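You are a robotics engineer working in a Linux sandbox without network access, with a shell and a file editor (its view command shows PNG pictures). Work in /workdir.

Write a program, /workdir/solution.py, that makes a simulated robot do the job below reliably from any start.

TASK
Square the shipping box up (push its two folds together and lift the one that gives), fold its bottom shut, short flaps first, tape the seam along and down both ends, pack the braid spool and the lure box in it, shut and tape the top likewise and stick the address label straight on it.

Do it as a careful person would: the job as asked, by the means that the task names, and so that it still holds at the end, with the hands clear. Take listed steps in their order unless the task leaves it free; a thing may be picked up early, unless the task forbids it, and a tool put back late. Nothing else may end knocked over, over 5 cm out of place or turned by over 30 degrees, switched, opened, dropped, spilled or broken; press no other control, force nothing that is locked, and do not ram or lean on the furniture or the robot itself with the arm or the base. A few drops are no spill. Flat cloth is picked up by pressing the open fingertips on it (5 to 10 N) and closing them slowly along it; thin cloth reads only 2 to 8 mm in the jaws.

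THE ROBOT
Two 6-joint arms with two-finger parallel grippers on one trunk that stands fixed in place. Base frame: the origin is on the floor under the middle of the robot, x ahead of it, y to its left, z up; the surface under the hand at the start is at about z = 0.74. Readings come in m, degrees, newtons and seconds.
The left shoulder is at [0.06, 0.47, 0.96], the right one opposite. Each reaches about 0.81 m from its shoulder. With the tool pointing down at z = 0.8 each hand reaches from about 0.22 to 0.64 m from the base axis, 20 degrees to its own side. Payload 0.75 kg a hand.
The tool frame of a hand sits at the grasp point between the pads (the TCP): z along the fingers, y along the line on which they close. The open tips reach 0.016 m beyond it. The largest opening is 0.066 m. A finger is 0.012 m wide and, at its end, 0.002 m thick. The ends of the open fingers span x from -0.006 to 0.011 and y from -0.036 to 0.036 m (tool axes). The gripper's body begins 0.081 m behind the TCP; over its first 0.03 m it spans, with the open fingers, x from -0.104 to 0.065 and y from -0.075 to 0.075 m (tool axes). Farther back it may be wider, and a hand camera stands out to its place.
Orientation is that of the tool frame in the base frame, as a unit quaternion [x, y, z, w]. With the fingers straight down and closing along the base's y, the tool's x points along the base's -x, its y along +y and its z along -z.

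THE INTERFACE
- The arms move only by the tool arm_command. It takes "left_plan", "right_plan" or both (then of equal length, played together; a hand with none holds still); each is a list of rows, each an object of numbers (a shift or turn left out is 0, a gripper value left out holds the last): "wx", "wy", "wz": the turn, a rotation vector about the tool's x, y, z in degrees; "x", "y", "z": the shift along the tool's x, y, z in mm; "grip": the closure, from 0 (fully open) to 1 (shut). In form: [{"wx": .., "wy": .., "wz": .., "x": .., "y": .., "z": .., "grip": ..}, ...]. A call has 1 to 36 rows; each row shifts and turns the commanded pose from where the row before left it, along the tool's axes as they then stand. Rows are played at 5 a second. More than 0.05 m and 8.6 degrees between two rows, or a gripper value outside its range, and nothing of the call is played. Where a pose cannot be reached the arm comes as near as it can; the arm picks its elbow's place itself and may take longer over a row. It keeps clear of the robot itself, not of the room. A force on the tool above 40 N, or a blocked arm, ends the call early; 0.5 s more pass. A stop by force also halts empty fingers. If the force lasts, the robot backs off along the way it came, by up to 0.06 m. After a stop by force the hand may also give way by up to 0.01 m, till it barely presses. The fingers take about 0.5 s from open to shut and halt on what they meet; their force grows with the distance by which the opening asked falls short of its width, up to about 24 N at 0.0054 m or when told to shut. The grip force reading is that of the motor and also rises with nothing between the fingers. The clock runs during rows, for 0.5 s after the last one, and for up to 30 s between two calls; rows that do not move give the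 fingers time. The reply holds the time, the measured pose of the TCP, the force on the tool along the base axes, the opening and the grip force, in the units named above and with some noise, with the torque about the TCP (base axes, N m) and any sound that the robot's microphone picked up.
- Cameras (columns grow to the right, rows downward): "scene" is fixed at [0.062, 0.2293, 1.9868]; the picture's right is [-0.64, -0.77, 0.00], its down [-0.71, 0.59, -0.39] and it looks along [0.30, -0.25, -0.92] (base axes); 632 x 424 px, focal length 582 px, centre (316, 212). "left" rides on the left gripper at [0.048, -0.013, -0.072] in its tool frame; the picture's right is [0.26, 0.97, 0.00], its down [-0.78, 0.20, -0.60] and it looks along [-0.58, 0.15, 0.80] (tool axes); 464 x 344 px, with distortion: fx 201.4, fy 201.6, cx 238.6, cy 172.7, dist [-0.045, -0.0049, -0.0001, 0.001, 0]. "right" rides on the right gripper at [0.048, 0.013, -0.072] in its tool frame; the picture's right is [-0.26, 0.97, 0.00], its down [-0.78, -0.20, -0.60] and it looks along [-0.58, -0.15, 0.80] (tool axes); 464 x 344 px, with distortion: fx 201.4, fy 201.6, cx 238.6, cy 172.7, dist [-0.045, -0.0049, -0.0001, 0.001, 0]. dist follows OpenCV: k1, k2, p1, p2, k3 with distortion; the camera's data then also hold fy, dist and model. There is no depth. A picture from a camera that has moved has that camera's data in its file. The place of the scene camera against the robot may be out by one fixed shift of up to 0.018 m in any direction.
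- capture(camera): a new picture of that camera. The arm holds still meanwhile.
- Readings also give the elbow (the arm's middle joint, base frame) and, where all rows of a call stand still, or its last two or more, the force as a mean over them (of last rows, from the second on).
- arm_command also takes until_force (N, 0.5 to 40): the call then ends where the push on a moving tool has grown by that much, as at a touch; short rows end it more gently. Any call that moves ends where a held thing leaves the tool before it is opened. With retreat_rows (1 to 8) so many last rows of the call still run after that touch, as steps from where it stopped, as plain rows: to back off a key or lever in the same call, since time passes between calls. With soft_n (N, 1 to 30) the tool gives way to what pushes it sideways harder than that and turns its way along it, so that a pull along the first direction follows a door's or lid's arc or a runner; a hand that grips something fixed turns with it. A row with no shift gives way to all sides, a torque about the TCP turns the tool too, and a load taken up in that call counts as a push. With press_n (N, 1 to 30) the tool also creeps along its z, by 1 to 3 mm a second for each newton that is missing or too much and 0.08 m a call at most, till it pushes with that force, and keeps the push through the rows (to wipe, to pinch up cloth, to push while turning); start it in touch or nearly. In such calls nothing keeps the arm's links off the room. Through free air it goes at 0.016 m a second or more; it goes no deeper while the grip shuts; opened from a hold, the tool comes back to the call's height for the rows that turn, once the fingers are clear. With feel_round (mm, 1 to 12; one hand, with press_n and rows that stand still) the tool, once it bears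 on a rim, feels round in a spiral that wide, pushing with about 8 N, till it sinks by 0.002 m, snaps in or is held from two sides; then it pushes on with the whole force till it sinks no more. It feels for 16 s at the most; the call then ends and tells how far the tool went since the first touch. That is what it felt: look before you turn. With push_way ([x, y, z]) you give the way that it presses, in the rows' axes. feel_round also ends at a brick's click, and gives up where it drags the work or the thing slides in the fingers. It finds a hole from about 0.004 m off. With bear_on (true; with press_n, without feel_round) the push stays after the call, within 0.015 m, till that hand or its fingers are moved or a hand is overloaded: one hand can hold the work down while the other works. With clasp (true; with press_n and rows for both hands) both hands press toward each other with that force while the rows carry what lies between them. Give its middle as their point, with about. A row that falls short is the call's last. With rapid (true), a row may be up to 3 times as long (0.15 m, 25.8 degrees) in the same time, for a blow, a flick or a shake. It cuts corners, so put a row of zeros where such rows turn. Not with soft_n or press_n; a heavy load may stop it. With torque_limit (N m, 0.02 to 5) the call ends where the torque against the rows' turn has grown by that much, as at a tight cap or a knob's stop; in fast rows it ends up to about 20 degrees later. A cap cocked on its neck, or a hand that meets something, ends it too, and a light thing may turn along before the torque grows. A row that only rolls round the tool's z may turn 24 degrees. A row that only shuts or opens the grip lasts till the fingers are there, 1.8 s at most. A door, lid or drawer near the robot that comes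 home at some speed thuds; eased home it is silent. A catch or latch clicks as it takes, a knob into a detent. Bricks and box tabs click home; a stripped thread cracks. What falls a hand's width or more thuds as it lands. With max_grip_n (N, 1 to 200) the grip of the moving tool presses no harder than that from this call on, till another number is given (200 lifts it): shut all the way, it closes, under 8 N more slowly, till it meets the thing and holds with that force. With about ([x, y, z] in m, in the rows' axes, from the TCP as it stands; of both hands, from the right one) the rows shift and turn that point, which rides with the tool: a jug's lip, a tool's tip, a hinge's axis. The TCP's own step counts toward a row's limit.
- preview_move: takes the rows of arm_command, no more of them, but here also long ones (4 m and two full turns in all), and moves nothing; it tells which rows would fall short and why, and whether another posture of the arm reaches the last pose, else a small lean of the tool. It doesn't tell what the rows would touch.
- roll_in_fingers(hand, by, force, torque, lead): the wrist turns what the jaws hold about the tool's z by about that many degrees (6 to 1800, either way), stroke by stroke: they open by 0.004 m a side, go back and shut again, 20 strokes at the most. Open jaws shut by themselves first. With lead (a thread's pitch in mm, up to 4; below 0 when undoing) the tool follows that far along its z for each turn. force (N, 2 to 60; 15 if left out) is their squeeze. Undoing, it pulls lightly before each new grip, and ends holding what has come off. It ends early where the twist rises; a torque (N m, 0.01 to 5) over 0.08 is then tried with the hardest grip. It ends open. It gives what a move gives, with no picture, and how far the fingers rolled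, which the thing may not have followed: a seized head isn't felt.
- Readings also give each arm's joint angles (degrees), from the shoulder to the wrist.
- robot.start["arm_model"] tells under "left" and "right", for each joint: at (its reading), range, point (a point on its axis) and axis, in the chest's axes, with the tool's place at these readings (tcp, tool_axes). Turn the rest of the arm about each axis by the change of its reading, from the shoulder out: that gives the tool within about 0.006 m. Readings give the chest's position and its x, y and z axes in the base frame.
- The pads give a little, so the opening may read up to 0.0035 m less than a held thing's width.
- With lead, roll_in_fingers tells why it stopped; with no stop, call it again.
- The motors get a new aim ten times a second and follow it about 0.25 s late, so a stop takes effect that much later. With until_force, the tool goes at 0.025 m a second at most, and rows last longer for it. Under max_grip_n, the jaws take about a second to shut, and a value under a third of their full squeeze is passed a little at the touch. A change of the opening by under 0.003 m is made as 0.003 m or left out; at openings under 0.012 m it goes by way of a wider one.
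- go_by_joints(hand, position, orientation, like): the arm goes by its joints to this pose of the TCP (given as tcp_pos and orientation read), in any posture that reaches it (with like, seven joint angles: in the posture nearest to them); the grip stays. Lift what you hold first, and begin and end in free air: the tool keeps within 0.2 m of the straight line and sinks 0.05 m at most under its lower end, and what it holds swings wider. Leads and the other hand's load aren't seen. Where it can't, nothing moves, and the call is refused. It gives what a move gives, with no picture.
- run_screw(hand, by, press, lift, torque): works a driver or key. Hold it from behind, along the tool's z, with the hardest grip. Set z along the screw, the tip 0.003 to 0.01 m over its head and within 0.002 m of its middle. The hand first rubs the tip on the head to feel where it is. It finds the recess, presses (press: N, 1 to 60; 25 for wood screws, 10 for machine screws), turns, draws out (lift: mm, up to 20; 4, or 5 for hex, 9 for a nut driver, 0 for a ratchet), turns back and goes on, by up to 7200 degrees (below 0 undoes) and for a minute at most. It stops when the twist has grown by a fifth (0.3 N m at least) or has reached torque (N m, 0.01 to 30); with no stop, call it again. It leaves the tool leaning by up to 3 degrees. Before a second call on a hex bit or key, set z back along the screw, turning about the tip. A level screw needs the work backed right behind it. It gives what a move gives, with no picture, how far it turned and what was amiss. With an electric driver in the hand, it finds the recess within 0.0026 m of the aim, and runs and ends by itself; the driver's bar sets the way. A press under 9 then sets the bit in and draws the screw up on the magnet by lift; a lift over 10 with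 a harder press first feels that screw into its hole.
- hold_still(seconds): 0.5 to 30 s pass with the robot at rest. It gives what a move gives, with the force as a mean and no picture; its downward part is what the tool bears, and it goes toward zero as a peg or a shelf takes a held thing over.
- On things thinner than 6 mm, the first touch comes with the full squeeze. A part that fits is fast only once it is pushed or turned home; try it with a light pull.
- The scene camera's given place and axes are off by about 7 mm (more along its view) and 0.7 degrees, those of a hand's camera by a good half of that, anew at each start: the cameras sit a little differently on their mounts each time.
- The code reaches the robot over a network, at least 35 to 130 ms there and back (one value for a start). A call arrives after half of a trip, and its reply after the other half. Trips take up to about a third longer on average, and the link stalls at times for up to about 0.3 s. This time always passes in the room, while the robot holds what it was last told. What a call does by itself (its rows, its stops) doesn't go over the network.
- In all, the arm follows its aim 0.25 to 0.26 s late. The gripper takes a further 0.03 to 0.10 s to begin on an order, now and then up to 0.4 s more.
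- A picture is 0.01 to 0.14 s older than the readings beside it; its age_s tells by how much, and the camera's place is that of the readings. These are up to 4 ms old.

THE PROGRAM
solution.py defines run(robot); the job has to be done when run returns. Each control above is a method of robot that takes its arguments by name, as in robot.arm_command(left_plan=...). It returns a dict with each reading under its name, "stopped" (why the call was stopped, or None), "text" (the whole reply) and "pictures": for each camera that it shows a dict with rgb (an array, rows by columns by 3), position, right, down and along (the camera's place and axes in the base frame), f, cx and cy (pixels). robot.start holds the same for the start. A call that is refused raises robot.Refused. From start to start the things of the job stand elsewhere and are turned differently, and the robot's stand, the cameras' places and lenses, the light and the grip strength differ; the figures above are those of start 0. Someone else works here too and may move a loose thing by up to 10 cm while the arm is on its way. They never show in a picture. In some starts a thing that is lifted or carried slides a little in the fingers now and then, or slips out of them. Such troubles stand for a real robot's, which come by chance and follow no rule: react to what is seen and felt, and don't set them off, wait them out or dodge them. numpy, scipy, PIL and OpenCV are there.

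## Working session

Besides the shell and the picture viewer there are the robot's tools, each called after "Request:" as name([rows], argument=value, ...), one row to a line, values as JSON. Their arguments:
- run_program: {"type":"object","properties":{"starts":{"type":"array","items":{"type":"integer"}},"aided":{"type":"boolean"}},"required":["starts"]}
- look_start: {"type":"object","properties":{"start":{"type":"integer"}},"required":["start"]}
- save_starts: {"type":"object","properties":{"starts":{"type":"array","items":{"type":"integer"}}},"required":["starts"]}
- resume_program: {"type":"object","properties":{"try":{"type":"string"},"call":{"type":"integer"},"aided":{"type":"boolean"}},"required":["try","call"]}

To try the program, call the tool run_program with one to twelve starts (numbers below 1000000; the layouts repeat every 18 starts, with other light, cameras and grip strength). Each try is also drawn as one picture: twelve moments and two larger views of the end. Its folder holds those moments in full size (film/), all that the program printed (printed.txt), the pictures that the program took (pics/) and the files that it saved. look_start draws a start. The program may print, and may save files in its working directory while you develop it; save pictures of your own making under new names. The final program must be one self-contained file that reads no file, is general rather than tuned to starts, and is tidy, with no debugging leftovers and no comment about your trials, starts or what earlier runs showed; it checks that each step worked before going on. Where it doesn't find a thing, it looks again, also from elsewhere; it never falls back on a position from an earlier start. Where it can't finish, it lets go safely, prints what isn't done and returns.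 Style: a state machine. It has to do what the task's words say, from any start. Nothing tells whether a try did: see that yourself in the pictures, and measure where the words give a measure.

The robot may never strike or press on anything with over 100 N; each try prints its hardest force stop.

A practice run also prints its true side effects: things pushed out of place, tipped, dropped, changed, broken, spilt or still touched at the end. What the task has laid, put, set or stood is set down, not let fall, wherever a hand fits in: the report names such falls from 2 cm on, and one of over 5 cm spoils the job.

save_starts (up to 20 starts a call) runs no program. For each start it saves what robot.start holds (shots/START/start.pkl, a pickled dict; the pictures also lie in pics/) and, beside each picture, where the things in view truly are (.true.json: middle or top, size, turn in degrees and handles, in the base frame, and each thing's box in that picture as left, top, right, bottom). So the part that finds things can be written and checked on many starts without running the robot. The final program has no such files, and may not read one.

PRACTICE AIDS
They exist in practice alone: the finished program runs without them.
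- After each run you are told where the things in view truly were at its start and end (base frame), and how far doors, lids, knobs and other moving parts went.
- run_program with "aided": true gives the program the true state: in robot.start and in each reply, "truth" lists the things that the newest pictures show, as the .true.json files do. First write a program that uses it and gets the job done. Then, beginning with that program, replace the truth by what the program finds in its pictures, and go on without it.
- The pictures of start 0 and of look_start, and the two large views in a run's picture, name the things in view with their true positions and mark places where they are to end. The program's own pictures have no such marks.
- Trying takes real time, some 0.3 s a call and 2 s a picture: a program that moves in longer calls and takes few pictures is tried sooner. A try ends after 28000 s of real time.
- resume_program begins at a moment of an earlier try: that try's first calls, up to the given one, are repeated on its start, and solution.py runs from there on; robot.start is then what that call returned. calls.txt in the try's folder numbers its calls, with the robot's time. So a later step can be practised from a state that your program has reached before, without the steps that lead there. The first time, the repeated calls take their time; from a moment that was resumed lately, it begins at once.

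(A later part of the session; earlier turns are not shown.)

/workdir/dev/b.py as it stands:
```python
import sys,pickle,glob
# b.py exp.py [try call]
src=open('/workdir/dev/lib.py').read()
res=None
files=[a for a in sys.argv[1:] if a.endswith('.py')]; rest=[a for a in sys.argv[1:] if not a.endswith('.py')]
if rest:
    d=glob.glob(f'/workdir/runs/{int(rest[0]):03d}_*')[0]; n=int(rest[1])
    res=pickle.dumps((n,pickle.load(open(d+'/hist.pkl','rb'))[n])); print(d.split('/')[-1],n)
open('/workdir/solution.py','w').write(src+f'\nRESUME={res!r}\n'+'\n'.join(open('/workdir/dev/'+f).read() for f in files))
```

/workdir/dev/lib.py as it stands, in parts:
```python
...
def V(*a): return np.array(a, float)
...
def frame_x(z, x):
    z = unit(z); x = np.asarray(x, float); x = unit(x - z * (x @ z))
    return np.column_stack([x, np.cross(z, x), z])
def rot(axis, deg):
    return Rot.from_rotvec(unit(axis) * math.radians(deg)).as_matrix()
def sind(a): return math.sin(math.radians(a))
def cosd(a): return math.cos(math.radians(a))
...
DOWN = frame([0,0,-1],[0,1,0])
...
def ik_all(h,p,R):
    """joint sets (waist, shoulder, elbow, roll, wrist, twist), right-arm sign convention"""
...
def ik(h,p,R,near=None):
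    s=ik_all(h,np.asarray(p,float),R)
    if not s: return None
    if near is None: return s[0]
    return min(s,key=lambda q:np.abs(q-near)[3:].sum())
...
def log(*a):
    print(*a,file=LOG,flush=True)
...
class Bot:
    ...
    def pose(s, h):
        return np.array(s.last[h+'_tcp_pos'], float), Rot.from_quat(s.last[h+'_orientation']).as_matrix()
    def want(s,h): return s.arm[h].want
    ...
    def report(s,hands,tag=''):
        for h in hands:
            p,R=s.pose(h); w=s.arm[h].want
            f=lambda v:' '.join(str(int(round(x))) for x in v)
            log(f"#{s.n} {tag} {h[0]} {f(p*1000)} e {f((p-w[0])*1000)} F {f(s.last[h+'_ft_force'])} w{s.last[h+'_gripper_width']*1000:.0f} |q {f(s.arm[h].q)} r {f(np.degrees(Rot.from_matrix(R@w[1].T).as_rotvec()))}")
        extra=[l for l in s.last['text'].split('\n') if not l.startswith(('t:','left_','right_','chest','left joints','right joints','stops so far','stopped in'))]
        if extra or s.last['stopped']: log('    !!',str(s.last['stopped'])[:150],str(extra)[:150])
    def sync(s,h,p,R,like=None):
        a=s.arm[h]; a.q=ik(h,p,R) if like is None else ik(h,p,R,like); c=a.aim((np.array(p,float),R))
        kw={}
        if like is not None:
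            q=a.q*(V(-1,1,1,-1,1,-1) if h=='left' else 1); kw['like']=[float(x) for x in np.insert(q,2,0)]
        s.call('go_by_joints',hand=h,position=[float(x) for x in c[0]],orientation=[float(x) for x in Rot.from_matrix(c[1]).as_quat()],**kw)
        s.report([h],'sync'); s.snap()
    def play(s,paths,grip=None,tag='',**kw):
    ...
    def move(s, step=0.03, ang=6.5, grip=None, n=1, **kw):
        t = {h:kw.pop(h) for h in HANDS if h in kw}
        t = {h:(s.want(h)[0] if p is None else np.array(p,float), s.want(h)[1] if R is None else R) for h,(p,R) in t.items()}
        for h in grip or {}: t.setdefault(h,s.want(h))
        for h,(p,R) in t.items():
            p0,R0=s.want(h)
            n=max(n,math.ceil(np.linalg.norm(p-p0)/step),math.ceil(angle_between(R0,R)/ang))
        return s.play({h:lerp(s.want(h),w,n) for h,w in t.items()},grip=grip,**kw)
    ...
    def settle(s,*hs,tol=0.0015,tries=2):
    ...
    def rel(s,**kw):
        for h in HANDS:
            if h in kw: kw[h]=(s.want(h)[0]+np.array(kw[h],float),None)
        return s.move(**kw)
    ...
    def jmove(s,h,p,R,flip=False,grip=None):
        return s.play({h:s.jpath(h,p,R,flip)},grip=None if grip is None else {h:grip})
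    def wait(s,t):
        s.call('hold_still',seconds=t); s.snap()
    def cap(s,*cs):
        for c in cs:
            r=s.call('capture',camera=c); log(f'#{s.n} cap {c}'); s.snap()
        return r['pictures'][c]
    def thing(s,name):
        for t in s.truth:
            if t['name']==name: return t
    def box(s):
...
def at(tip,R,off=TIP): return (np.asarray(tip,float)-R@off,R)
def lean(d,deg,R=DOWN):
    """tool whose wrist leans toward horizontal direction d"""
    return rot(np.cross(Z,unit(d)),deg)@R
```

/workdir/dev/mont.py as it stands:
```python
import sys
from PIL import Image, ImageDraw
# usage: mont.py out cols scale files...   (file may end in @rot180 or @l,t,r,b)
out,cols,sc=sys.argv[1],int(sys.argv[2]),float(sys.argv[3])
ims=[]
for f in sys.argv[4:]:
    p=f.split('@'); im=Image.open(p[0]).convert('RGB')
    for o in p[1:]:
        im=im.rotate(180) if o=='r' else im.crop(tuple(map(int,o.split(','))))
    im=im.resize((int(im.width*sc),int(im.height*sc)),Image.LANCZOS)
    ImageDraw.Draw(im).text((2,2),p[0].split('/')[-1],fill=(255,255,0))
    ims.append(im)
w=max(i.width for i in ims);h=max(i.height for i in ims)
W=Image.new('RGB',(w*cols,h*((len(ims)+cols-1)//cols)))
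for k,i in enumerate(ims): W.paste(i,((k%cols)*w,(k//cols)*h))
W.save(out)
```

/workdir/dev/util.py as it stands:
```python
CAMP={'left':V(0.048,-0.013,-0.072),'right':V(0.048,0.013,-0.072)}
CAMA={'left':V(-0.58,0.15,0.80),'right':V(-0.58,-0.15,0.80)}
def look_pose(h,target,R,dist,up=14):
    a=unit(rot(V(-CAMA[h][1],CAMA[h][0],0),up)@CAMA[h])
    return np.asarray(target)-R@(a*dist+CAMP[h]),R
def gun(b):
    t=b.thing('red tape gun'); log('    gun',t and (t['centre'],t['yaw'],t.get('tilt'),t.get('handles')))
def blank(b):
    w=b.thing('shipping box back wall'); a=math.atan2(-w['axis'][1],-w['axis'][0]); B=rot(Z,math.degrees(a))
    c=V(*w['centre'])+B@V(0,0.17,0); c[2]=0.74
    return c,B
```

Request:
run_program(starts=[4], aided=true)

```text
start 4: the program ran to its end; ended at 19 s after 15 calls; force stops 0; side effects: order carton left is still touched; order carton left bottom is still touched; picture: runs/022_start4/film.png
truly, at the start (base frame, m): shipping box middle [0.45, -0.09, 0.742], turned -90.0 degrees; braid spool middle [0.41, 0.085, 0.76], turned -173.0 degrees; shipping box inside top [0.405, -0.09, 0.828], turned -90.0 degrees; lure box middle [0.389, 0.234, 0.757], turned -20.0 degrees; address label middle [0.57, 0.14, 0.815], turned -90.0 degrees; shipping box front bottom flap middle [0.356, -0.09, 0.742], turned to 0.0 degrees (shut 90.0, open 0.0); shipping box left bottom flap middle [0.36, -0.055, 0.749], turned to 0.0 degrees (shut 90.0, open 0.0); shipping box back bottom flap middle [0.356, -0.26, 0.752], turned to 0.0 degrees (shut 90.0, open 0.0); shipping box left wall middle [0.45, -0.055, 0.749], turned to 2.0 degrees (shut 90.0, open 0.0); shipping box back wall middle [0.45, -0.26, 0.752], turned to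 178.0 degrees (shut 90.0, open 0.0); label feeder middle [0.596, 0.14, 0.777], turned -90.0 degrees; shipping box left top flap middle [0.54, -0.055, 0.749], turned to 0.0 degrees (shut 90.0, open 0.0); shipping box front top flap middle [0.544, -0.09, 0.742], turned to 0.0 degrees (shut 90.0, open 0.0); shipping box back top flap middle [0.544, -0.26, 0.752], turned to 0.0 degrees (shut 90.0, open 0.0); black crank grip middle [0.48, 0.485, 0.766], turned -90.0 degrees; gold cap nut middle [0.55, 0.5, 0.757], turned -90.0 degrees
truly, at the end (base frame, m): shipping box middle [0.47, -0.091, 0.742], turned -80.0 degrees; braid spool middle [0.41, 0.085, 0.76], turned -173.0 degrees; shipping box inside top [0.426, -0.099, 0.828], turned -80.0 degrees; lure box middle [0.389, 0.234, 0.757], turned -20.0 degrees; address label middle [0.57, 0.14, 0.815], turned -90.0 degrees; shipping box left wall middle [0.464, -0.057, 0.749], turned to 2.0 degrees (shut 90.0, open 0.0); shipping box back bottom flap middle [0.409, -0.275, 0.759], turned to -9.6 degrees (shut 90.0, open 0.0); shipping box left bottom flap middle [0.376, -0.073, 0.748], turned to 0.1 degrees (shut 90.0, open 0.0); shipping box front bottom flap middle [0.378, -0.108, 0.742], turned to 0.2 degrees (shut 90.0, open 0.0); shipping box right bottom flap middle [0.418, -0.309, 0.745], turned to -0.0 degrees (shut 90.0, open 0.0); shipping box left top flap middle [0.553, -0.041, 0.749], turned to -0.3 degrees (shut 90.0, open 0.0); shipping box front top flap middle [0.563, -0.074, 0.742], turned to 0.6 degrees (shut 90.0, open 0.0); shipping box back wall middle [0.501, -0.258, 0.752], turned to 178.0 degrees (shut 90.0, open 0.0); shipping box back top flap middle [0.593, -0.242, 0.752], turned to -0.1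 degrees (shut 90.0, open 0.0); red tape gun middle [0.464, -0.491, 0.769], turned 10.0 degrees; label feeder middle [0.596, 0.14, 0.777], turned -90.0 degrees
truly, parts that move: shipping box front bottom flap turns from 90 (shut) to 0 (open) degrees: 0 at the start, -0.1 to 0.2 on the way, 0.2 at the end; shipping box left bottom flap turns from 90 (shut) to 0 (open) degrees: 0 at the start, 0 to 0.4 on the way, 0.1 at the end; shipping box back bottom flap turns from 90 (shut) to 0 (open) degrees: 0 at the start, -20.8 to 0 on the way, -9.6 at the end; shipping box left wall turns from 90 (shut) to 0 (open) degrees: 2 at the start, 2 to 2 on the way, 2 at the end; shipping box back wall turns from 90 (shut) to 0 (open) degrees: 178 at the start, 178 to 178 on the way, 178 at the end; shipping box left top flap turns from 90 (shut) to 0 (open) degrees: 0 at the start, -0.3 to 0 on the way, -0.3 at the end; shipping box front top flap turns from 90 (shut) to 0 (open) degrees: 0 at the start, 0 to 0.6 on the way, 0.6 at the end; shipping box back top flap turns from 90 (shut) to 0 (open) degrees: 0 at the start, -0.1 to 0 on the way, -0.1 at the end
```

```bash
cd /workdir/dev; ./L | cut -c1-200; ./P 4 0.8 t
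```

```text
/workdir/runs/022_start4
#1 sync l 329 132 1002 e -1 2 2 F -4 6 -1 w66
#2 sync r 331 -196 998 e 1 4 -1 F 6 6 1 w66
#3  l 428 -83 800 e 2 -1 6 F -4 4 2 w66
#3  r 318 -258 811 e 0 2 -3 F 2 2 3 w66
#4  l 428 -82 777 e 2 -1 4 F -6 7 3 w66
#4  r 319 -257 778 e -1 3 -2 F -3 -3 3 w66
#5 settle l 426 -83 774 e 0 -1 1 F -6 8 2 w66
#5 settle r 320 -261 780 e 0 -1 0 F 2 2 -4 w66
#6  l 431 -91 771 e 4 -9 21 F -5 8 13 w66
#8  r 340 -266 779 e -3 1 -1 F -7 -4 2 w66
    BOX[0.46, -0.097, 0.742] y-88 t0 babof=-1 lw=2
#10  r 345 -267 791 e -4 0 -4 F -3 0 -8 w66
    BOX[0.461, -0.097, 0.742] y-87 t0 babof=-9 lw=2
#11  r 352 -269 800 e -6 -2 -6 F -4 1 -9 w66
    BOX[0.463, -0.097, 0.743] y-86 t0 babof=-14 lw=2
#12  r 370 -271 812 e -6 -4 -8 F -5 -1 -9 w66
    BOX[0.468, -0.094, 0.743] y-83 t1 babof=-21 lw=2
#14  r 354 -268 803 e 0 -1 -1 F 2 1 3 w0
    BOX[0.47, -0.091, 0.742] y-80 t0 babof=-10 lw=2
```

```bash
cd /workdir/dev; cat > f4.py <<'E'
def exp(b):
    RR=b.want('right')[1]; off=V(0,0.033,0.016)
    def local():
        c,B=blank(b); p,R=b.pose('right'); loc=B.T@(p+R@off-c); return (lambda x,y,z:c+B@V(x,y,z)),loc
    P,loc=local(); log(loc); y=loc[1]
    def flap(): log('      flap',b.thing('shipping box back bottom flap')['now'],b.last['t'])
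    r=0.078
    for a0,a1 in((0,20),(20,44)):
        b.play({'right':[at(P(-0.051-r*cosd(a),y,0.006+r*sind(a)),RR,off) for a in np.arange(a0+4,a1+1,4)]}); flap()
    for t in (3,3,6): b.wait(t); flap(); b.report(['right'])
    b.rel(right=(-0.02,0,-0.02),step=0.01); flap(); b.box()
    for t in (3,10): b.wait(t); flap()
    b.cap('right')
E
python3 b.py util.py f4.py 22 8
```

```text
022_start4 8
```

Request:
resume_program(try="022_start4", call=8, aided=true)

```text
start 4: the program ran to its end; ended at 45 s after 9 calls; force stops 0; side effects: order carton left is still touched; order carton left bottom is still touched; picture: runs/023_start4/film.png
truly, at the start (base frame, m): shipping box middle [0.45, -0.09, 0.742], turned -90.0 degrees; braid spool middle [0.41, 0.085, 0.76], turned -173.0 degrees; shipping box inside top [0.405, -0.09, 0.828], turned -90.0 degrees; lure box middle [0.389, 0.234, 0.757], turned -20.0 degrees; address label middle [0.57, 0.14, 0.815], turned -90.0 degrees; shipping box front bottom flap middle [0.356, -0.09, 0.742], turned to 0.0 degrees (shut 90.0, open 0.0); shipping box left bottom flap middle [0.36, -0.055, 0.749], turned to 0.0 degrees (shut 90.0, open 0.0); shipping box back bottom flap middle [0.356, -0.26, 0.752], turned to 0.0 degrees (shut 90.0, open 0.0); shipping box left wall middle [0.45, -0.055, 0.749], turned to 2.0 degrees (shut 90.0, open 0.0); shipping box back wall middle [0.45, -0.26, 0.752], turned to 178.0 degrees (shut 90.0, open 0.0); label feeder middle [0.596, 0.14, 0.777], turned -90.0 degrees; shipping box left top flap middle [0.54, -0.055, 0.749], turned to 0.0 degrees (shut 90.0, open 0.0); shipping box front top flap middle [0.544, -0.09, 0.742], turned to 0.0 degrees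 (shut 90.0, open 0.0); shipping box back top flap middle [0.544, -0.26, 0.752], turned to 0.0 degrees (shut 90.0, open 0.0); black crank grip middle [0.48, 0.485, 0.766], turned -90.0 degrees; gold cap nut middle [0.55, 0.5, 0.757], turned -90.0 degrees
truly, at the end (base frame, m): shipping box middle [0.464, -0.095, 0.742], turned -85.0 degrees; braid spool middle [0.41, 0.085, 0.76], turned -173.0 degrees; shipping box inside top [0.42, -0.099, 0.828], turned -85.0 degrees; lure box middle [0.389, 0.234, 0.757], turned -20.0 degrees; address label middle [0.57, 0.14, 0.815], turned -90.0 degrees; shipping box left wall middle [0.461, -0.06, 0.749], turned to 2.0 degrees (shut 90.0, open 0.0); shipping box back bottom flap middle [0.387, -0.273, 0.764], turned to -16.9 degrees (shut 90.0, open 0.0); shipping box left bottom flap middle [0.372, -0.068, 0.748], turned to 0.3 degrees (shut 90.0, open 0.0); shipping box front bottom flap middle [0.371, -0.103, 0.742], turned to -0.0 degrees (shut 90.0, open 0.0); shipping box right bottom flap middle [0.392, -0.307, 0.745], turned to -0.0 degrees (shut 90.0, open 0.0); shipping box left top flap middle [0.551, -0.053, 0.749], turned to -0.0 degrees (shut 90.0, open 0.0); shipping box front top flap middle [0.558, -0.088, 0.742], turned to 0.3 degrees (shut 90.0, open 0.0); shipping box back wall middle [0.479, -0.265, 0.752], turned to 178.0 degrees (shut 90.0, open 0.0); shipping box back top flap middle [0.572, -0.257, 0.752], turned to 0.0 degrees (shut 90.0, open 0.0); red tape gun middle [0.464, -0.491, 0.769], turned 10.0 degrees; label feeder middle [0.596, 0.14, 0.777], turned -90.0 degrees
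truly, parts that move: shipping box front bottom flap turns from 90 (shut) to 0 (open) degrees: 0 at the start, 0 to 0 on the way, -0 at the end; shipping box left bottom flap turns from 90 (shut) to 0 (open) degrees: 0 at the start, 0 to 0.3 on the way, 0.3 at the end; shipping box back bottom flap turns from 90 (shut) to 0 (open) degrees: 0 at the start, -34.3 to 0 on the way, -16.9 at the end; shipping box left wall turns from 90 (shut) to 0 (open) degrees: 2 at the start, 2 to 2 on the way, 2 at the end; shipping box back wall turns from 90 (shut) to 0 (open) degrees: 178 at the start, 178 to 178 on the way, 178 at the end; shipping box left top flap turns from 90 (shut) to 0 (open) degrees: 0 at the start, 0 to 0 on the way, -0 at the end; shipping box front top flap turns from 90 (shut) to 0 (open) degrees: 0 at the start, 0 to 0.3 on the way, 0.3 at the end; shipping box back top flap turns from 90 (shut) to 0 (open) degrees: 0 at the start, 0 to 0 on the way, 0 at the end
```

```bash
cd /workdir/dev; ./L | cut -c1-200
```

```text
/workdir/runs/023_start4
[-0.14011847 -0.16458269  0.00471069]
#9  r 351 -267 800 e -4 -2 -7 F -4 0 -11 w66
      flap -14.7 14.2
#10  r 367 -267 828 e -6 -2 -6 F -4 0 -8 w66
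      flap -33.0 16.0
      flap -33.6 19.5
#11  r 368 -267 828 e -5 -2 -6 F -4 0 -9 w66
      flap -34.1 23.1
#12  r 368 -267 828 e -4 -2 -6 F -3 0 -8 w66
      flap -34.3 29.6
#13  r 368 -267 829 e -4 -2 -6 F -2 0 -9 w66
#14  r 353 -266 813 e 1 -2 -1 F 2 0 3 w66
      flap -16.9 30.8
    BOX[0.465, -0.095, 0.742] y-85 t0 babof=-17 lw=2
      flap -16.9 34.3
      flap -16.9 44.8
```

```bash
cd /workdir/dev; cat > f4.py <<'E'
def exp(b):
    RR=b.want('right')[1]; off=V(0,0.033,0.016)
    def local():
        c,B=blank(b); p,R=b.pose('right'); loc=B.T@(p+R@off-c); return (lambda x,y,z:c+B@V(x,y,z)),B,loc
    P,B,loc=local(); log(loc); y=-0.16
    def flap(): log('      flap',b.thing('shipping box back bottom flap')['now'],b.last['t'])
    RR=B@lean(-X,45,rot(Z,90)@DOWN)
    b.move(right=at(P(-0.14,y,0.018),RR,off)); b.move(right=at(P(-0.118,y,0.018),RR,off),step=0.005); flap(); b.cap('right')
    b.move(right=at(P(-0.108,y,0.04),RR,off),step=0.005); flap()
    r=0.062
    def pinch(a): return (P(-0.051-r*cosd(a),y,0.012+r*sind(a)),B@lean(-X,90-a,rot(Z,90)@DOWN))
    p0=b.want('right')[0]; p1=pinch(40)[0]
    b.play({'right':[(p0+(p1-p0)*k/8,RR,k/8) for k in range(1,9)]}); flap(); b.cap('right'); b.box()
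    b.play({'right':[pinch(a) for a in range(45,91,5)]}); flap(); b.wait(10); flap(); b.box()
    b.move(grip={'right':0},n=4); flap()
    b.rel(right=(-0.04,0,0),step=0.01); flap(); b.cap('right')
E
python3 b.py util.py f4.py 23 14
```

```text
023_start4 14
```

Request:
resume_program(try="023_start4", call=14, aided=true)

```text
start 4: the program ran to its end; ended at 53 s after 11 calls; force stops 0; side effects: order carton left is still touched; order carton left bottom is still touched; picture: runs/024_start4/film.png
truly, at the start (base frame, m): shipping box middle [0.45, -0.09, 0.742], turned -90.0 degrees; braid spool middle [0.41, 0.085, 0.76], turned -173.0 degrees; shipping box inside top [0.405, -0.09, 0.828], turned -90.0 degrees; lure box middle [0.389, 0.234, 0.757], turned -20.0 degrees; address label middle [0.57, 0.14, 0.815], turned -90.0 degrees; shipping box front bottom flap middle [0.356, -0.09, 0.742], turned to 0.0 degrees (shut 90.0, open 0.0); shipping box left bottom flap middle [0.36, -0.055, 0.749], turned to 0.0 degrees (shut 90.0, open 0.0); shipping box back bottom flap middle [0.356, -0.26, 0.752], turned to 0.0 degrees (shut 90.0, open 0.0); shipping box left wall middle [0.45, -0.055, 0.749], turned to 2.0 degrees (shut 90.0, open 0.0); shipping box back wall middle [0.45, -0.26, 0.752], turned to 178.0 degrees (shut 90.0, open 0.0); label feeder middle [0.596, 0.14, 0.777], turned -90.0 degrees; shipping box left top flap middle [0.54, -0.055, 0.749], turned to 0.0 degrees (shut 90.0, open 0.0); shipping box front top flap middle [0.544, -0.09, 0.742], turned to 0.0 degrees (shut 90.0, open 0.0); shipping box back top flap middle [0.544, -0.26, 0.752], turned to 0.0 degrees (shut 90.0, open 0.0); black crank grip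 middle [0.48, 0.485, 0.766], turned -90.0 degrees; gold cap nut middle [0.55, 0.5, 0.757], turned -90.0 degrees
truly, at the end (base frame, m): shipping box inside top [0.429, -0.097, 0.828], turned -81.0 degrees; lure box middle [0.389, 0.234, 0.757], turned -20.0 degrees; address label middle [0.57, 0.14, 0.815], turned -90.0 degrees; shipping box left wall middle [0.467, -0.055, 0.749], turned to 2.0 degrees (shut 90.0, open 0.0); shipping box back bottom flap middle [0.408, -0.273, 0.759], turned to -10.3 degrees (shut 90.0, open 0.0); shipping box left bottom flap middle [0.378, -0.07, 0.748], turned to 0.3 degrees (shut 90.0, open 0.0); shipping box front bottom flap middle [0.38, -0.105, 0.742], turned to 0.0 degrees (shut 90.0, open 0.0); shipping box left top flap middle [0.556, -0.041, 0.749], turned to -0.0 degrees (shut 90.0, open 0.0); shipping box front top flap middle [0.565, -0.075, 0.742], turned to 0.3 degrees (shut 90.0, open 0.0); shipping box back wall middle [0.5, -0.258, 0.752], turned to 178.0 degrees (shut 90.0, open 0.0); shipping box back top flap middle [0.592, -0.243, 0.752], turned to 0.0 degrees (shut 90.0, open 0.0); red tape gun middle [0.464, -0.491, 0.769], turned 10.0 degrees; label feeder middle [0.596, 0.14, 0.777], turned -90.0 degrees; leaflet middle [0.784, -0.175, 0.873], turned -90.0 degrees
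truly, parts that move: shipping box front bottom flap turns from 90 (shut) to 0 (open) degrees: 0 at the start, 0 to 0 on the way, 0 at the end; shipping box left bottom flap turns from 90 (shut) to 0 (open) degrees: 0 at the start, 0 to 0.3 on the way, 0.3 at the end; shipping box back bottom flap turns from 90 (shut) to 0 (open) degrees: 0 at the start, -34.3 to 0 on the way, -10.3 at the end; shipping box left wall turns from 90 (shut) to 0 (open) degrees: 2 at the start, 2 to 2 on the way, 2 at the end; shipping box back wall turns from 90 (shut) to 0 (open) degrees: 178 at the start, 178 to 178 on the way, 178 at the end; shipping box left top flap turns from 90 (shut) to 0 (open) degrees: 0 at the start, 0 to 0 on the way, -0 at the end; shipping box front top flap turns from 90 (shut) to 0 (open) degrees: 0 at the start, 0 to 0.3 on the way, 0.3 at the end; shipping box back top flap turns from 90 (shut) to 0 (open) degrees: 0 at the start, 0 to 0 on the way, 0 at the end
```

```bash
cd /workdir/dev; ./L | cut -c1-200; ./P 4 0.8 t
```

```text
/workdir/runs/024_start4
[-0.13944209 -0.16001977  0.03925947]
#15  r 349 -268 791 e -2 -2 -2 F -3 -1 6 w66
#16  r 368 -269 789 e -4 -6 -4 F -9 -7 6 w66
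      flap -2.5 33.0
#18  r 382 -264 814 e -1 -1 0 F -2 0 -4 w66
      flap -10.3 34.6
#19  r 382 -264 792 e 2 -1 0 F 0 -1 4 w0
      flap -10.3 36.8
    babof=-10 lw=2
#21  r 424 -260 814 e -3 -1 0 F -6 -4 2 w0
      flap -10.3 39.4
      flap -10.3 49.9
    babof=-10 lw=2
#23  r 424 -259 814 e -3 0 0 F -4 -2 0 w66
      flap -10.3 51.6
#24  r 385 -260 813 e -3 -1 -1 F 6 2 -3 w66
      flap -10.3 53.0
```

```bash
cd /workdir/dev; python3 mont.py /tmp/a.png 3 1 $(ls ../runs/023_start4/pics/*right.png | tail -1) $(ls ../runs/024_start4/pics/*right.png | tail -3 | head -2); ls ../runs/024_start4/pics/ | tail -8; tail -12 ../runs/024_start4/calls.txt | cut -c1-200
```

```text
024_right.json
024_right.png
028_right.json
028_right.png
034_right.json
034_right.png
14 30.8 s arm_command
15 31.5 s arm_command
16 33.0 s arm_command
17 33.1 s capture
18 34.6 s arm_command
19 36.8 s arm_command
20 36.8 s capture
21 39.4 s arm_command
22 49.9 s hold_still
23 51.6 s arm_command
24 53.0 s arm_command
25 53.0 s capture
```

View /tmp/a.png

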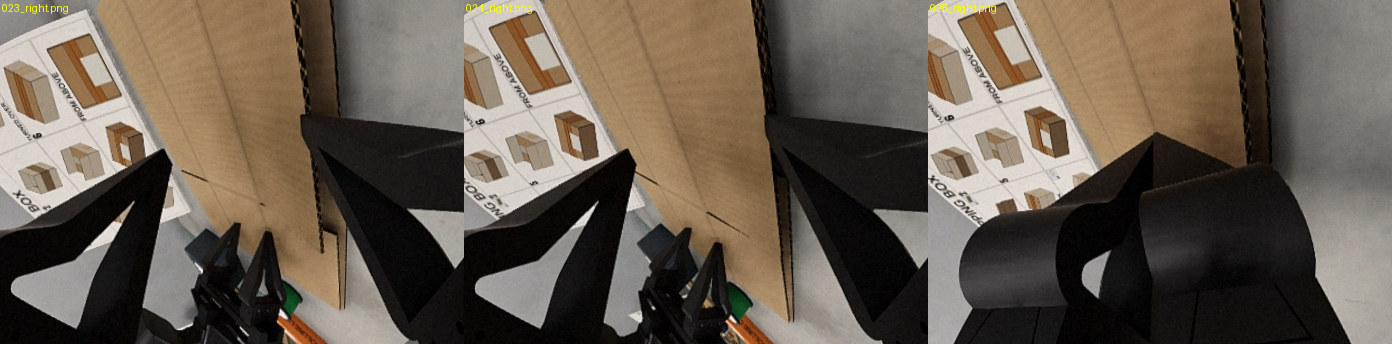

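```bash
cd /workdir/dev; sed -i 's/b.move(right=at(P(-0.14,y,0.018),RR,off)); b.move(right=at(P(-0.118,y,0.018)/b.rel(right=(-0.015,0,0.005)); b.move(right=at(P(-0.152,y,0.016),RR,off)); b.move(right=at(P(-0.122,y,0.016)/' f4.py; python3 b.py util.py f4.py 23 14
```

```text
023_start4 14
```

Request:
resume_program(try="023_start4", call=14, aided=true)

```text
start 4: the program ran to its end; ended at 54 s after 12 calls; force stops 0; side effects: order carton left is still touched; order carton left bottom is still touched; picture: runs/025_start4/film.png
truly, at the start (base frame, m): shipping box middle [0.45, -0.09, 0.742], turned -90.0 degrees; braid spool middle [0.41, 0.085, 0.76], turned -173.0 degrees; shipping box inside top [0.405, -0.09, 0.828], turned -90.0 degrees; lure box middle [0.389, 0.234, 0.757], turned -20.0 degrees; address label middle [0.57, 0.14, 0.815], turned -90.0 degrees; shipping box front bottom flap middle [0.356, -0.09, 0.742], turned to 0.0 degrees (shut 90.0, open 0.0); shipping box left bottom flap middle [0.36, -0.055, 0.749], turned to 0.0 degrees (shut 90.0, open 0.0); shipping box back bottom flap middle [0.356, -0.26, 0.752], turned to 0.0 degrees (shut 90.0, open 0.0); shipping box left wall middle [0.45, -0.055, 0.749], turned to 2.0 degrees (shut 90.0, open 0.0); shipping box back wall middle [0.45, -0.26, 0.752], turned to 178.0 degrees (shut 90.0, open 0.0); label feeder middle [0.596, 0.14, 0.777], turned -90.0 degrees; shipping box left top flap middle [0.54, -0.055, 0.749], turned to 0.0 degrees (shut 90.0, open 0.0); shipping box front top flap middle [0.544, -0.09, 0.742], turned to 0.0 degrees (shut 90.0, open 0.0); shipping box back top flap middle [0.544, -0.26, 0.752], turned to 0.0 degrees (shut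 90.0, open 0.0); black crank grip middle [0.48, 0.485, 0.766], turned -90.0 degrees; gold cap nut middle [0.55, 0.5, 0.757], turned -90.0 degrees
truly, at the end (base frame, m): shipping box inside top [0.427, -0.098, 0.828], turned -81.0 degrees; lure box middle [0.389, 0.234, 0.757], turned -20.0 degrees; address label middle [0.57, 0.14, 0.815], turned -90.0 degrees; shipping box left wall middle [0.466, -0.057, 0.749], turned to 2.0 degrees (shut 90.0, open 0.0); shipping box back bottom flap middle [0.418, -0.272, 0.783], turned to -45.8 degrees (shut 90.0, open 0.0); shipping box left bottom flap middle [0.377, -0.071, 0.748], turned to 0.3 degrees (shut 90.0, open 0.0); shipping box front bottom flap middle [0.379, -0.106, 0.742], turned to -0.0 degrees (shut 90.0, open 0.0); shipping box right bottom flap middle [0.414, -0.308, 0.745], turned to -0.0 degrees (shut 90.0, open 0.0); shipping box left top flap middle [0.555, -0.043, 0.749], turned to -0.0 degrees (shut 90.0, open 0.0); shipping box front top flap middle [0.564, -0.077, 0.742], turned to 0.3 degrees (shut 90.0, open 0.0); shipping box back wall middle [0.498, -0.259, 0.752], turned to 178.0 degrees (shut 90.0, open 0.0); shipping box back top flap middle [0.59, -0.245, 0.752], turned to 0.0 degrees (shut 90.0, open 0.0); red tape gun middle [0.464, -0.491, 0.769], turned 10.0 degrees; label feeder middle [0.596, 0.14, 0.777], turned -90.0 degrees; leaflet middle [0.784, -0.175, 0.873], turned -90.0 degrees
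truly, parts that move: shipping box front bottom flap turns from 90 (shut) to 0 (open) degrees: 0 at the start, 0 to 0 on the way, -0 at the end; shipping box left bottom flap turns from 90 (shut) to 0 (open) degrees: 0 at the start, 0 to 0.3 on the way, 0.3 at the end; shipping box back bottom flap turns from 90 (shut) to 0 (open) degrees: 0 at the start, -80.8 to 0 on the way, -45.8 at the end; shipping box left wall turns from 90 (shut) to 0 (open) degrees: 2 at the start, 2 to 2 on the way, 2 at the end; shipping box back wall turns from 90 (shut) to 0 (open) degrees: 178 at the start, 178 to 178 on the way, 178 at the end; shipping box left top flap turns from 90 (shut) to 0 (open) degrees: 0 at the start, 0 to 0 on the way, -0 at the end; shipping box front top flap turns from 90 (shut) to 0 (open) degrees: 0 at the start, 0 to 0.3 on the way, 0.3 at the end; shipping box back top flap turns from 90 (shut) to 0 (open) degrees: 0 at the start, 0 to 0 on the way, 0 at the end
```

```bash
cd /workdir/dev; ./L | cut -c1-200; ./P 4 0.8 t
```

```text
/workdir/runs/025_start4
[-0.13944209 -0.16001977  0.03925947]
#15  r 338 -265 819 e 1 -1 -1 F 3 3 -4 w66
#16  r 338 -266 790 e -1 0 0 F 2 2 1 w66
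#17  r 368 -264 790 e -1 -1 -1 F -4 -3 2 w66
      flap -16.9 34.1
#19  r 378 -264 810 e -5 -1 -4 F -4 0 -8 w66
      flap -30.7 35.9
#20  r 382 -266 794 e 2 -3 2 F -8 -7 13 w3
      flap -37.1 38.0
    babof=-37 lw=2 rw=2
#22  r 433 -248 826 e 5 11 13 F 0 3 9 w4
      flap -79.9 40.6
      flap -80.8 51.1
    babof=-81 lw=2 rw=2
#24  r 427 -255 817 e 0 4 3 F 0 1 2 w66
      flap -54.3 52.9
#25  r 384 -260 813 e -3 -1 -1 F 6 3 -2 w66
      flap -45.8 54.2
```

```bash
cd /workdir/dev; cat > f3.py <<'E'
def exp(b):
    t=b.thing('red tape gun'); G=rot(Z,t['yaw']); hp=V(*t['handles'][0])
    b.sync('left',V(0.33,0.3,1.05),DOWN); b.sync('right',V(0.33,-0.3,1.0),DOWN)
    g=hp+G@V(-0.012,0,0); g[2]=0.762; R=G@DOWN
    b.move(right=(g+V(0,0,0.09),R)); b.settle('right')
    b.move(right=(g,R),step=0.015); b.settle('right')
    b.move(grip={'right':1},n=3); gun(b)
    r=0.24
    for a0 in (0,30,60):
        b.play({'right':[(g+G@V(r*(1-cosd(a))*0.6,0,r*sind(a)),R) for a in range(a0+5,a0+31,5)]}); gun(b)
    b.rel(right=(0,0,0.04)); gun(b)
    b.move(right=(V(0.38,-0.2,1.06),DOWN)); gun(b); b.cap('right')
    p,R=look_pose('left',V(0.38,-0.2,0.86),frame_x(V(0.1,-1,0.25),Z),0.2); log(p,ik('left',p,R))
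    b.jmove('left',p+V(0,0.1,0.0),R); b.move(left=(p,R))
    for a in (0,45,90,135):
        b.move(right=(None,rot(Z,a)@DOWN)); b.cap('left'); gun(b)
E
python3 - <<'E'
from lib import *
exec(open('util.py').read())
for R in (frame_x(V(0.1,-1,0.25),Z),frame_x(V(0.1,-1,0.1),Z),frame_x(V(0.1,-1,-0.7),-Z)):
    p,R=look_pose('left',V(0.38,-0.2,0.86),R,0.2); print(p,ik_all('left',p,R))
E
```

```text
[ 0.3979948  -0.12044092  0.94597598] [array([ -51.27941153,   53.90746267,   75.5080582 , -143.06360681,   61.61361063,  -28.58112712]), array([-51.27941153,  53.90746267,  75.5080582 ,  36.93639319, -61.61361063, 151.41887288])]
[ 0.39930821 -0.13357497  0.95623013] [array([ -51.77938846,   50.20854191,   74.17728791, -136.09429823,   50.46167316,  -35.10785391]), array([-51.77938846,  50.20854191,  74.17728791,  43.90570177, -50.46167316, 144.89214609])]
[ 0.34406296 -0.10013674  0.80726304] [array([-56.66069489,  47.38190332,  83.79087695, -97.24678259,  22.55653295, 114.49510647]), array([-56.66069489,  47.38190332,  83.79087695,  82.75321741, -22.55653295, -65.50489353])]
```

```bash
cd /workdir/dev; sed -i 's/frame_x(V(0.1,-1,0.25),Z),0.2)/frame_x(V(0.1,-1,0.3),Z),0.225)/' f3.py; python3 b.py util.py f3.py
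```

```text
(no output)
```

Request:
run_program(starts=[0], aided=true)

```text
start 0: the program ran to its end; ended at 34 s after 24 calls; force stops 0; side effects: order gun is still touched; picture: runs/026_start0/film.png
truly, at the start (base frame, m): shipping box middle [0.4, -0.09, 0.742], turned -90.0 degrees; braid spool middle [0.358, 0.067, 0.76], turned -87.0 degrees; shipping box inside top [0.355, -0.09, 0.828], turned -90.0 degrees; lure box middle [0.29, 0.14, 0.757], turned -87.0 degrees; address label middle [0.52, 0.14, 0.815], turned -90.0 degrees; shipping box front bottom flap middle [0.306, -0.09, 0.742], turned to 0.0 degrees (shut 90.0, open 0.0); shipping box left bottom flap middle [0.31, -0.055, 0.749], turned to 0.0 degrees (shut 90.0, open 0.0); shipping box back bottom flap middle [0.306, -0.26, 0.752], turned to 0.0 degrees (shut 90.0, open 0.0); shipping box left wall middle [0.4, -0.055, 0.749], turned to 2.0 degrees (shut 90.0, open 0.0); shipping box back wall middle [0.4, -0.26, 0.752], turned to 178.0 degrees (shut 90.0, open 0.0); shipping box front top flap middle [0.494, -0.09, 0.742], turned to 0.0 degrees (shut 90.0, open 0.0); shipping box left top flap middle [0.49, -0.055, 0.749], turned to 0.0 degrees (shut 90.0, open 0.0); shipping box back top flap middle [0.494, -0.26, 0.752], turned to 0.0 degrees (shut 90.0, open 0.0); label feeder middle [0.546, 0.14, 0.777], turned -90.0 degrees; red tape gun middle [0.414, -0.491, 0.769], turned 10.0 degrees; leaflet middle [0.734, -0.175, 0.873], turned -90.0 degrees
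truly, at the end (base frame, m): braid spool middle [0.358, 0.067, 0.76], turned -87.0 degrees; shipping box inside top [0.355, -0.09, 0.828], turned -90.0 degrees; lure box middle [0.29, 0.14, 0.757], turned -87.0 degrees; address label middle [0.52, 0.14, 0.815], turned -90.0 degrees; red tape gun middle [0.345, -0.206, 0.944], turned 178.0 degrees; shipping box left wall middle [0.4, -0.055, 0.749], turned to 2.0 degrees (shut 90.0, open 0.0); shipping box left bottom flap middle [0.31, -0.055, 0.749], turned to 0.0 degrees (shut 90.0, open 0.0); shipping box left top flap middle [0.49, -0.055, 0.749], turned to 0.0 degrees (shut 90.0, open 0.0); shipping box front bottom flap middle [0.306, -0.09, 0.742], turned to 0.0 degrees (shut 90.0, open 0.0); shipping box front top flap middle [0.494, -0.09, 0.742], turned to 0.0 degrees (shut 90.0, open 0.0); shipping box back wall middle [0.4, -0.26, 0.752], turned to 178.0 degrees (shut 90.0, open 0.0); shipping box back bottom flap middle [0.306, -0.26, 0.752], turned to 0.0 degrees (shut 90.0, open 0.0); shipping box back top flap middle [0.494, -0.26, 0.752], turned to 0.0 degrees (shut 90.0, open 0.0); label feeder middle [0.546, 0.14, 0.777], turned -90.0 degrees; leaflet middle [0.734, -0.175, 0.873], turned -90.0 degrees
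truly, parts that move: shipping box front bottom flap turns from 90 (shut) to 0 (open) degrees: 0 at the start, 0 to 0 on the way, 0 at the end; shipping box left bottom flap turns from 90 (shut) to 0 (open) degrees: 0 at the start, 0 to 0 on the way, 0 at the end; shipping box back bottom flap turns from 90 (shut) to 0 (open) degrees: 0 at the start, 0 to 0 on the way, 0 at the end; shipping box left wall turns from 90 (shut) to 0 (open) degrees: 2 at the start, 2 to 2 on the way, 2 at the end; shipping box back wall turns from 90 (shut) to 0 (open) degrees: 178 at the start, 178 to 178 on the way, 178 at the end; shipping box front top flap turns from 90 (shut) to 0 (open) degrees: 0 at the start, 0 to 0 on the way, 0 at the end; shipping box left top flap turns from 90 (shut) to 0 (open) degrees: 0 at the start, 0 to 0 on the way, 0 at the end; shipping box back top flap turns from 90 (shut) to 0 (open) degrees: 0 at the start, 0 to 0 on the way, 0 at the end
```

```bash
cd /workdir/dev; ./L | cut -c1-200; ./P 3 1 t
```

```text
/workdir/runs/026_start0
#1 sync l 332 297 1049 e 2 -3 -1 F 5 -4 2 w66
#2 sync r 332 -297 999 e 2 3 -1 F 5 4 1 w66
#3  r 315 -527 850 e 2 -1 -2 F 2 0 3 w66
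#4 settle r 314 -525 853 e 0 1 1 F 6 0 -2 w66
#5  r 312 -526 765 e -1 0 3 F 0 0 3 w66
#6 settle r 316 -526 762 e 2 0 0 F -4 -1 3 w66
#7 settle r 314 -525 761 e 0 1 -1 F -3 2 2 w66
#8  r 314 -525 761 e 0 1 -1 F -3 2 2 w23
    gun ([0.414, -0.49, 0.769], 9.0, 0, [[0.324, -0.521, 0.769]])
#9  r 332 -523 880 e -1 0 -2 F 0 -1 -7 w22
    gun ([0.421, -0.477, 0.834], 15.0, 29, [[0.347, -0.515, 0.88]])
#10  r 382 -513 966 e -2 0 -4 F -5 0 -4 w22
    gun ([0.444, -0.474, 0.879], 18.0, 57, [[0.4, -0.506, 0.957]])
#11  r 452 -500 998 e -3 1 -4 F -8 -1 -5 w22
    gun ([0.487, -0.468, 0.893], 22.0, 75, [[0.469, -0.493, 0.983]])
#12  r 452 -500 1035 e -3 1 -7 F 1 0 -8 w22
    gun ([0.461, -0.474, 0.922], 112.0, 90, [[0.467, -0.494, 1.015]])
#13  r 376 -198 1053 e -4 2 -7 F -6 -5 -7 w22
    gun ([0.391, -0.188, 0.939], -99.0, 90, [[0.393, -0.203, 1.033]])
[ 0.40039623 -0.0956857   0.95576738] [ -49.41985217   51.40081426   80.8292494  -143.49458729   67.05321728  -27.3678273 ]
#15  l 400 4 954 e -1 0 -2 F -1 2 2 w66
#16  l 398 -97 957 e -2 -1 1 F -5 6 4 w66
#17  r 377 -198 1054 e -3 2 -6 F -6 -6 -8 w22
    gun ([0.392, -0.188, 0.939], -100.0, 90, [[0.394, -0.203, 1.033]])
#19  r 377 -198 1055 e -3 2 -5 F -6 -4 -7 w22
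    gun ([0.372, -0.179, 0.942], 159.0, 90, [[0.388, -0.191, 1.035]])
#21  r 379 -197 1055 e -1 3 -5 F -3 -2 -5 w22
    gun ([0.354, -0.186, 0.943], 158.0, 88, [[0.377, -0.187, 1.035]])
#23  r 377 -197 1055 e -3 3 -5 F -5 -4 -7 w22
    gun ([0.345, -0.207, 0.944], 178.0, 85, [[0.366, -0.194, 1.036]])
```

View /tmp/a.png

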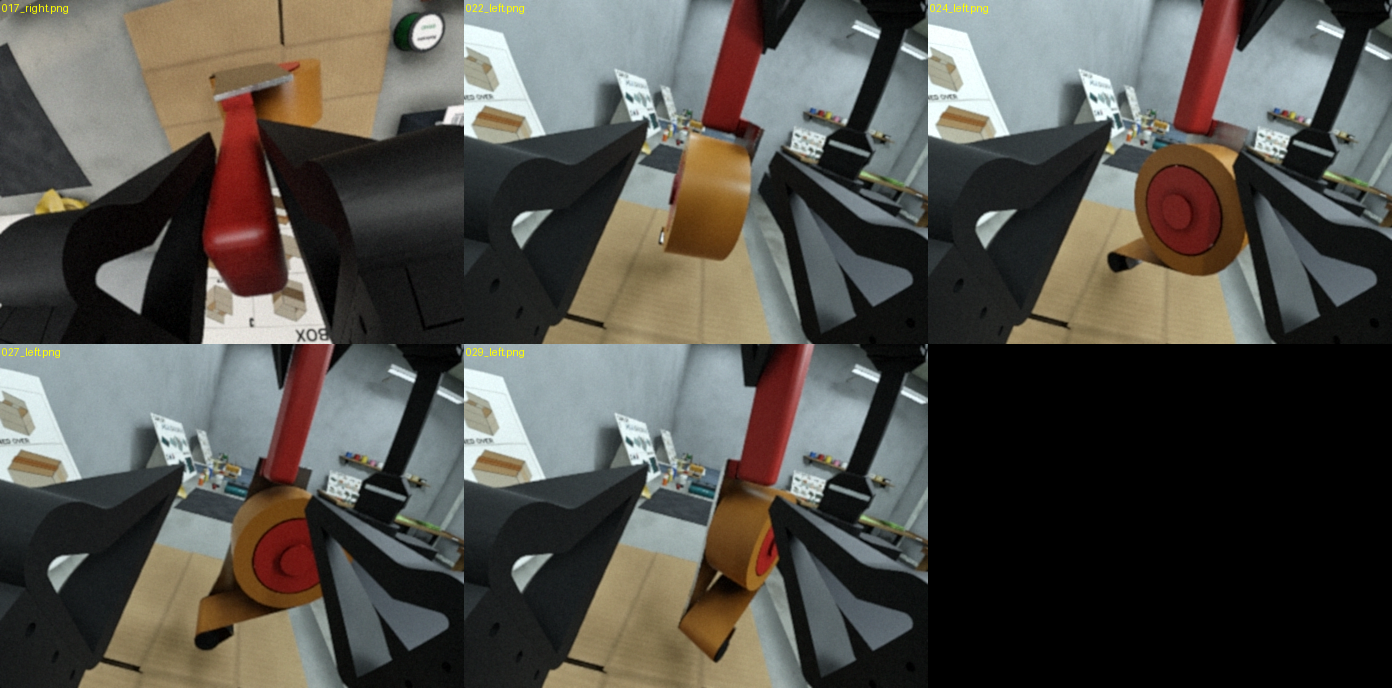

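```bash
cd /workdir/dev; cat > f4.py <<'E'
def exp(b):
    RL=lean(V(-0.2,1,0),35,rot(Z,-80)@DOWN)
    b.move(left=at(V(0.39,0.0,0.79),RL),right=(V(0.39,-0.16,1.04),DOWN)); b.move(left=at(V(0.39,0.0,0.735),RL),step=0.005)
    b.cap('left'); gun(b)
    for z in (1.03,1.02,1.012):
        b.move(right=(V(0.39,-0.16,z),DOWN),step=0.003); gun(b)
    b.cap('left')
    for y in (-0.2,-0.24,-0.28):
        b.move(right=(V(0.39,y,1.012),DOWN),step=0.008); gun(b); b.cap('left')
    b.cap('right')
E
python3 b.py util.py f4.py 26 13
```

```text
026_start0 13
```

Request:
resume_program(try="026_start0", call=13, aided=true)

```text
start 0: the program ran to its end; ended at 36 s after 14 calls; force stops 0; side effects: order carton left is still touched; order gun is still touched; picture: runs/027_start0/film.png
truly, at the start (base frame, m): shipping box middle [0.4, -0.09, 0.742], turned -90.0 degrees; braid spool middle [0.358, 0.067, 0.76], turned -87.0 degrees; shipping box inside top [0.355, -0.09, 0.828], turned -90.0 degrees; lure box middle [0.29, 0.14, 0.757], turned -87.0 degrees; address label middle [0.52, 0.14, 0.815], turned -90.0 degrees; shipping box front bottom flap middle [0.306, -0.09, 0.742], turned to 0.0 degrees (shut 90.0, open 0.0); shipping box left bottom flap middle [0.31, -0.055, 0.749], turned to 0.0 degrees (shut 90.0, open 0.0); shipping box back bottom flap middle [0.306, -0.26, 0.752], turned to 0.0 degrees (shut 90.0, open 0.0); shipping box left wall middle [0.4, -0.055, 0.749], turned to 2.0 degrees (shut 90.0, open 0.0); shipping box back wall middle [0.4, -0.26, 0.752], turned to 178.0 degrees (shut 90.0, open 0.0); shipping box front top flap middle [0.494, -0.09, 0.742], turned to 0.0 degrees (shut 90.0, open 0.0); shipping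 box left top flap middle [0.49, -0.055, 0.749], turned to 0.0 degrees (shut 90.0, open 0.0); shipping box back top flap middle [0.494, -0.26, 0.752], turned to 0.0 degrees (shut 90.0, open 0.0); label feeder middle [0.546, 0.14, 0.777], turned -90.0 degrees; red tape gun middle [0.414, -0.491, 0.769], turned 10.0 degrees; leaflet middle [0.734, -0.175, 0.873], turned -90.0 degrees
truly, at the end (base frame, m): shipping box middle [0.404, -0.097, 0.742], turned -90.0 degrees; braid spool middle [0.358, 0.067, 0.76], turned -87.0 degrees; shipping box inside top [0.359, -0.097, 0.828], turned -90.0 degrees; lure box middle [0.29, 0.14, 0.757], turned -87.0 degrees; address label middle [0.52, 0.14, 0.815], turned -90.0 degrees; shipping box left wall middle [0.404, -0.062, 0.749], turned to 2.0 degrees (shut 90.0, open 0.0); shipping box left bottom flap middle [0.314, -0.062, 0.749], turned to 0.0 degrees (shut 90.0, open 0.0); shipping box left top flap middle [0.494, -0.062, 0.749], turned to 0.0 degrees (shut 90.0, open 0.0); shipping box front bottom flap middle [0.31, -0.097, 0.742], turned to 0.0 degrees (shut 90.0, open 0.0); red tape gun middle [0.405, -0.268, 0.904], turned -78.0 degrees; shipping box front top flap middle [0.497, -0.097, 0.742], turned to 0.0 degrees (shut 90.0, open 0.0); label feeder middle [0.546, 0.14, 0.777], turned -90.0 degrees; shipping box back wall middle [0.403, -0.267, 0.752], turned to 178.0 degrees (shut 90.0, open 0.0); shipping box back bottom flap middle [0.309, -0.267, 0.752], turned to 0.0 degrees (shut 90.0, open 0.0); shipping box back top flap middle [0.497, -0.267, 0.752], turned to 0.0 degrees (shut 90.0, open 0.0); leaflet middle [0.734, -0.175, 0.873], turned -90.0 degrees
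truly, parts that move: shipping box front bottom flap turns from 90 (shut) to 0 (open) degrees: 0 at the start, 0 to 0 on the way, 0 at the end; shipping box left bottom flap turns from 90 (shut) to 0 (open) degrees: 0 at the start, 0 to 0 on the way, 0 at the end; shipping box back bottom flap turns from 90 (shut) to 0 (open) degrees: 0 at the start, 0 to 0 on the way, 0 at the end; shipping box left wall turns from 90 (shut) to 0 (open) degrees: 2 at the start, 2 to 2 on the way, 2 at the end; shipping box back wall turns from 90 (shut) to 0 (open) degrees: 178 at the start, 178 to 178 on the way, 178 at the end; shipping box front top flap turns from 90 (shut) to 0 (open) degrees: 0 at the start, 0 to 0 on the way, 0 at the end; shipping box left top flap turns from 90 (shut) to 0 (open) degrees: 0 at the start, 0 to 0 on the way, 0 at the end; shipping box back top flap turns from 90 (shut) to 0 (open) degrees: 0 at the start, 0 to 0 on the way, 0 at the end
```

```bash
cd /workdir/dev; ./L | cut -c1-200; ./P 3 1 t
```

```text
/workdir/runs/027_start0
#14  l 389 8 805 e 1 0 2 F -5 5 2 w66
#14  r 389 -160 1034 e -1 -1 -6 F -7 -7 -8 w22
#15  l 393 1 767 e 5 -8 19 F -4 8 16 w66
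    gun ([0.405, -0.152, 0.92], -98.0, 90, [[0.407, -0.166, 1.014]])
#17  r 390 -160 1023 e -1 0 -7 F 3 2 -1 w22
    gun ([0.405, -0.152, 0.909], -100.0, 91, [[0.407, -0.166, 1.003]])
#18  r 389 -158 1019 e -1 2 -1 F 4 6 8 w22
    gun ([0.405, -0.151, 0.904], -87.0, 90, [[0.407, -0.164, 0.999]])
#19  r 389 -156 1018 e -1 4 6 F 2 5 14 w22
    gun ([0.405, -0.15, 0.904], -85.0, 90, [[0.406, -0.162, 0.998]])
#21  r 390 -198 1018 e 0 2 6 F 5 7 9 w22
    gun ([0.406, -0.191, 0.904], -84.0, 90, [[0.407, -0.203, 0.998]])
#23  r 390 -237 1018 e -1 3 6 F 5 5 8 w22
    gun ([0.405, -0.229, 0.904], -80.0, 90, [[0.406, -0.242, 0.998]])
#25  r 390 -277 1018 e 0 3 6 F 4 4 9 w22
    gun ([0.405, -0.268, 0.904], -78.0, 90, [[0.406, -0.281, 0.999]])
```

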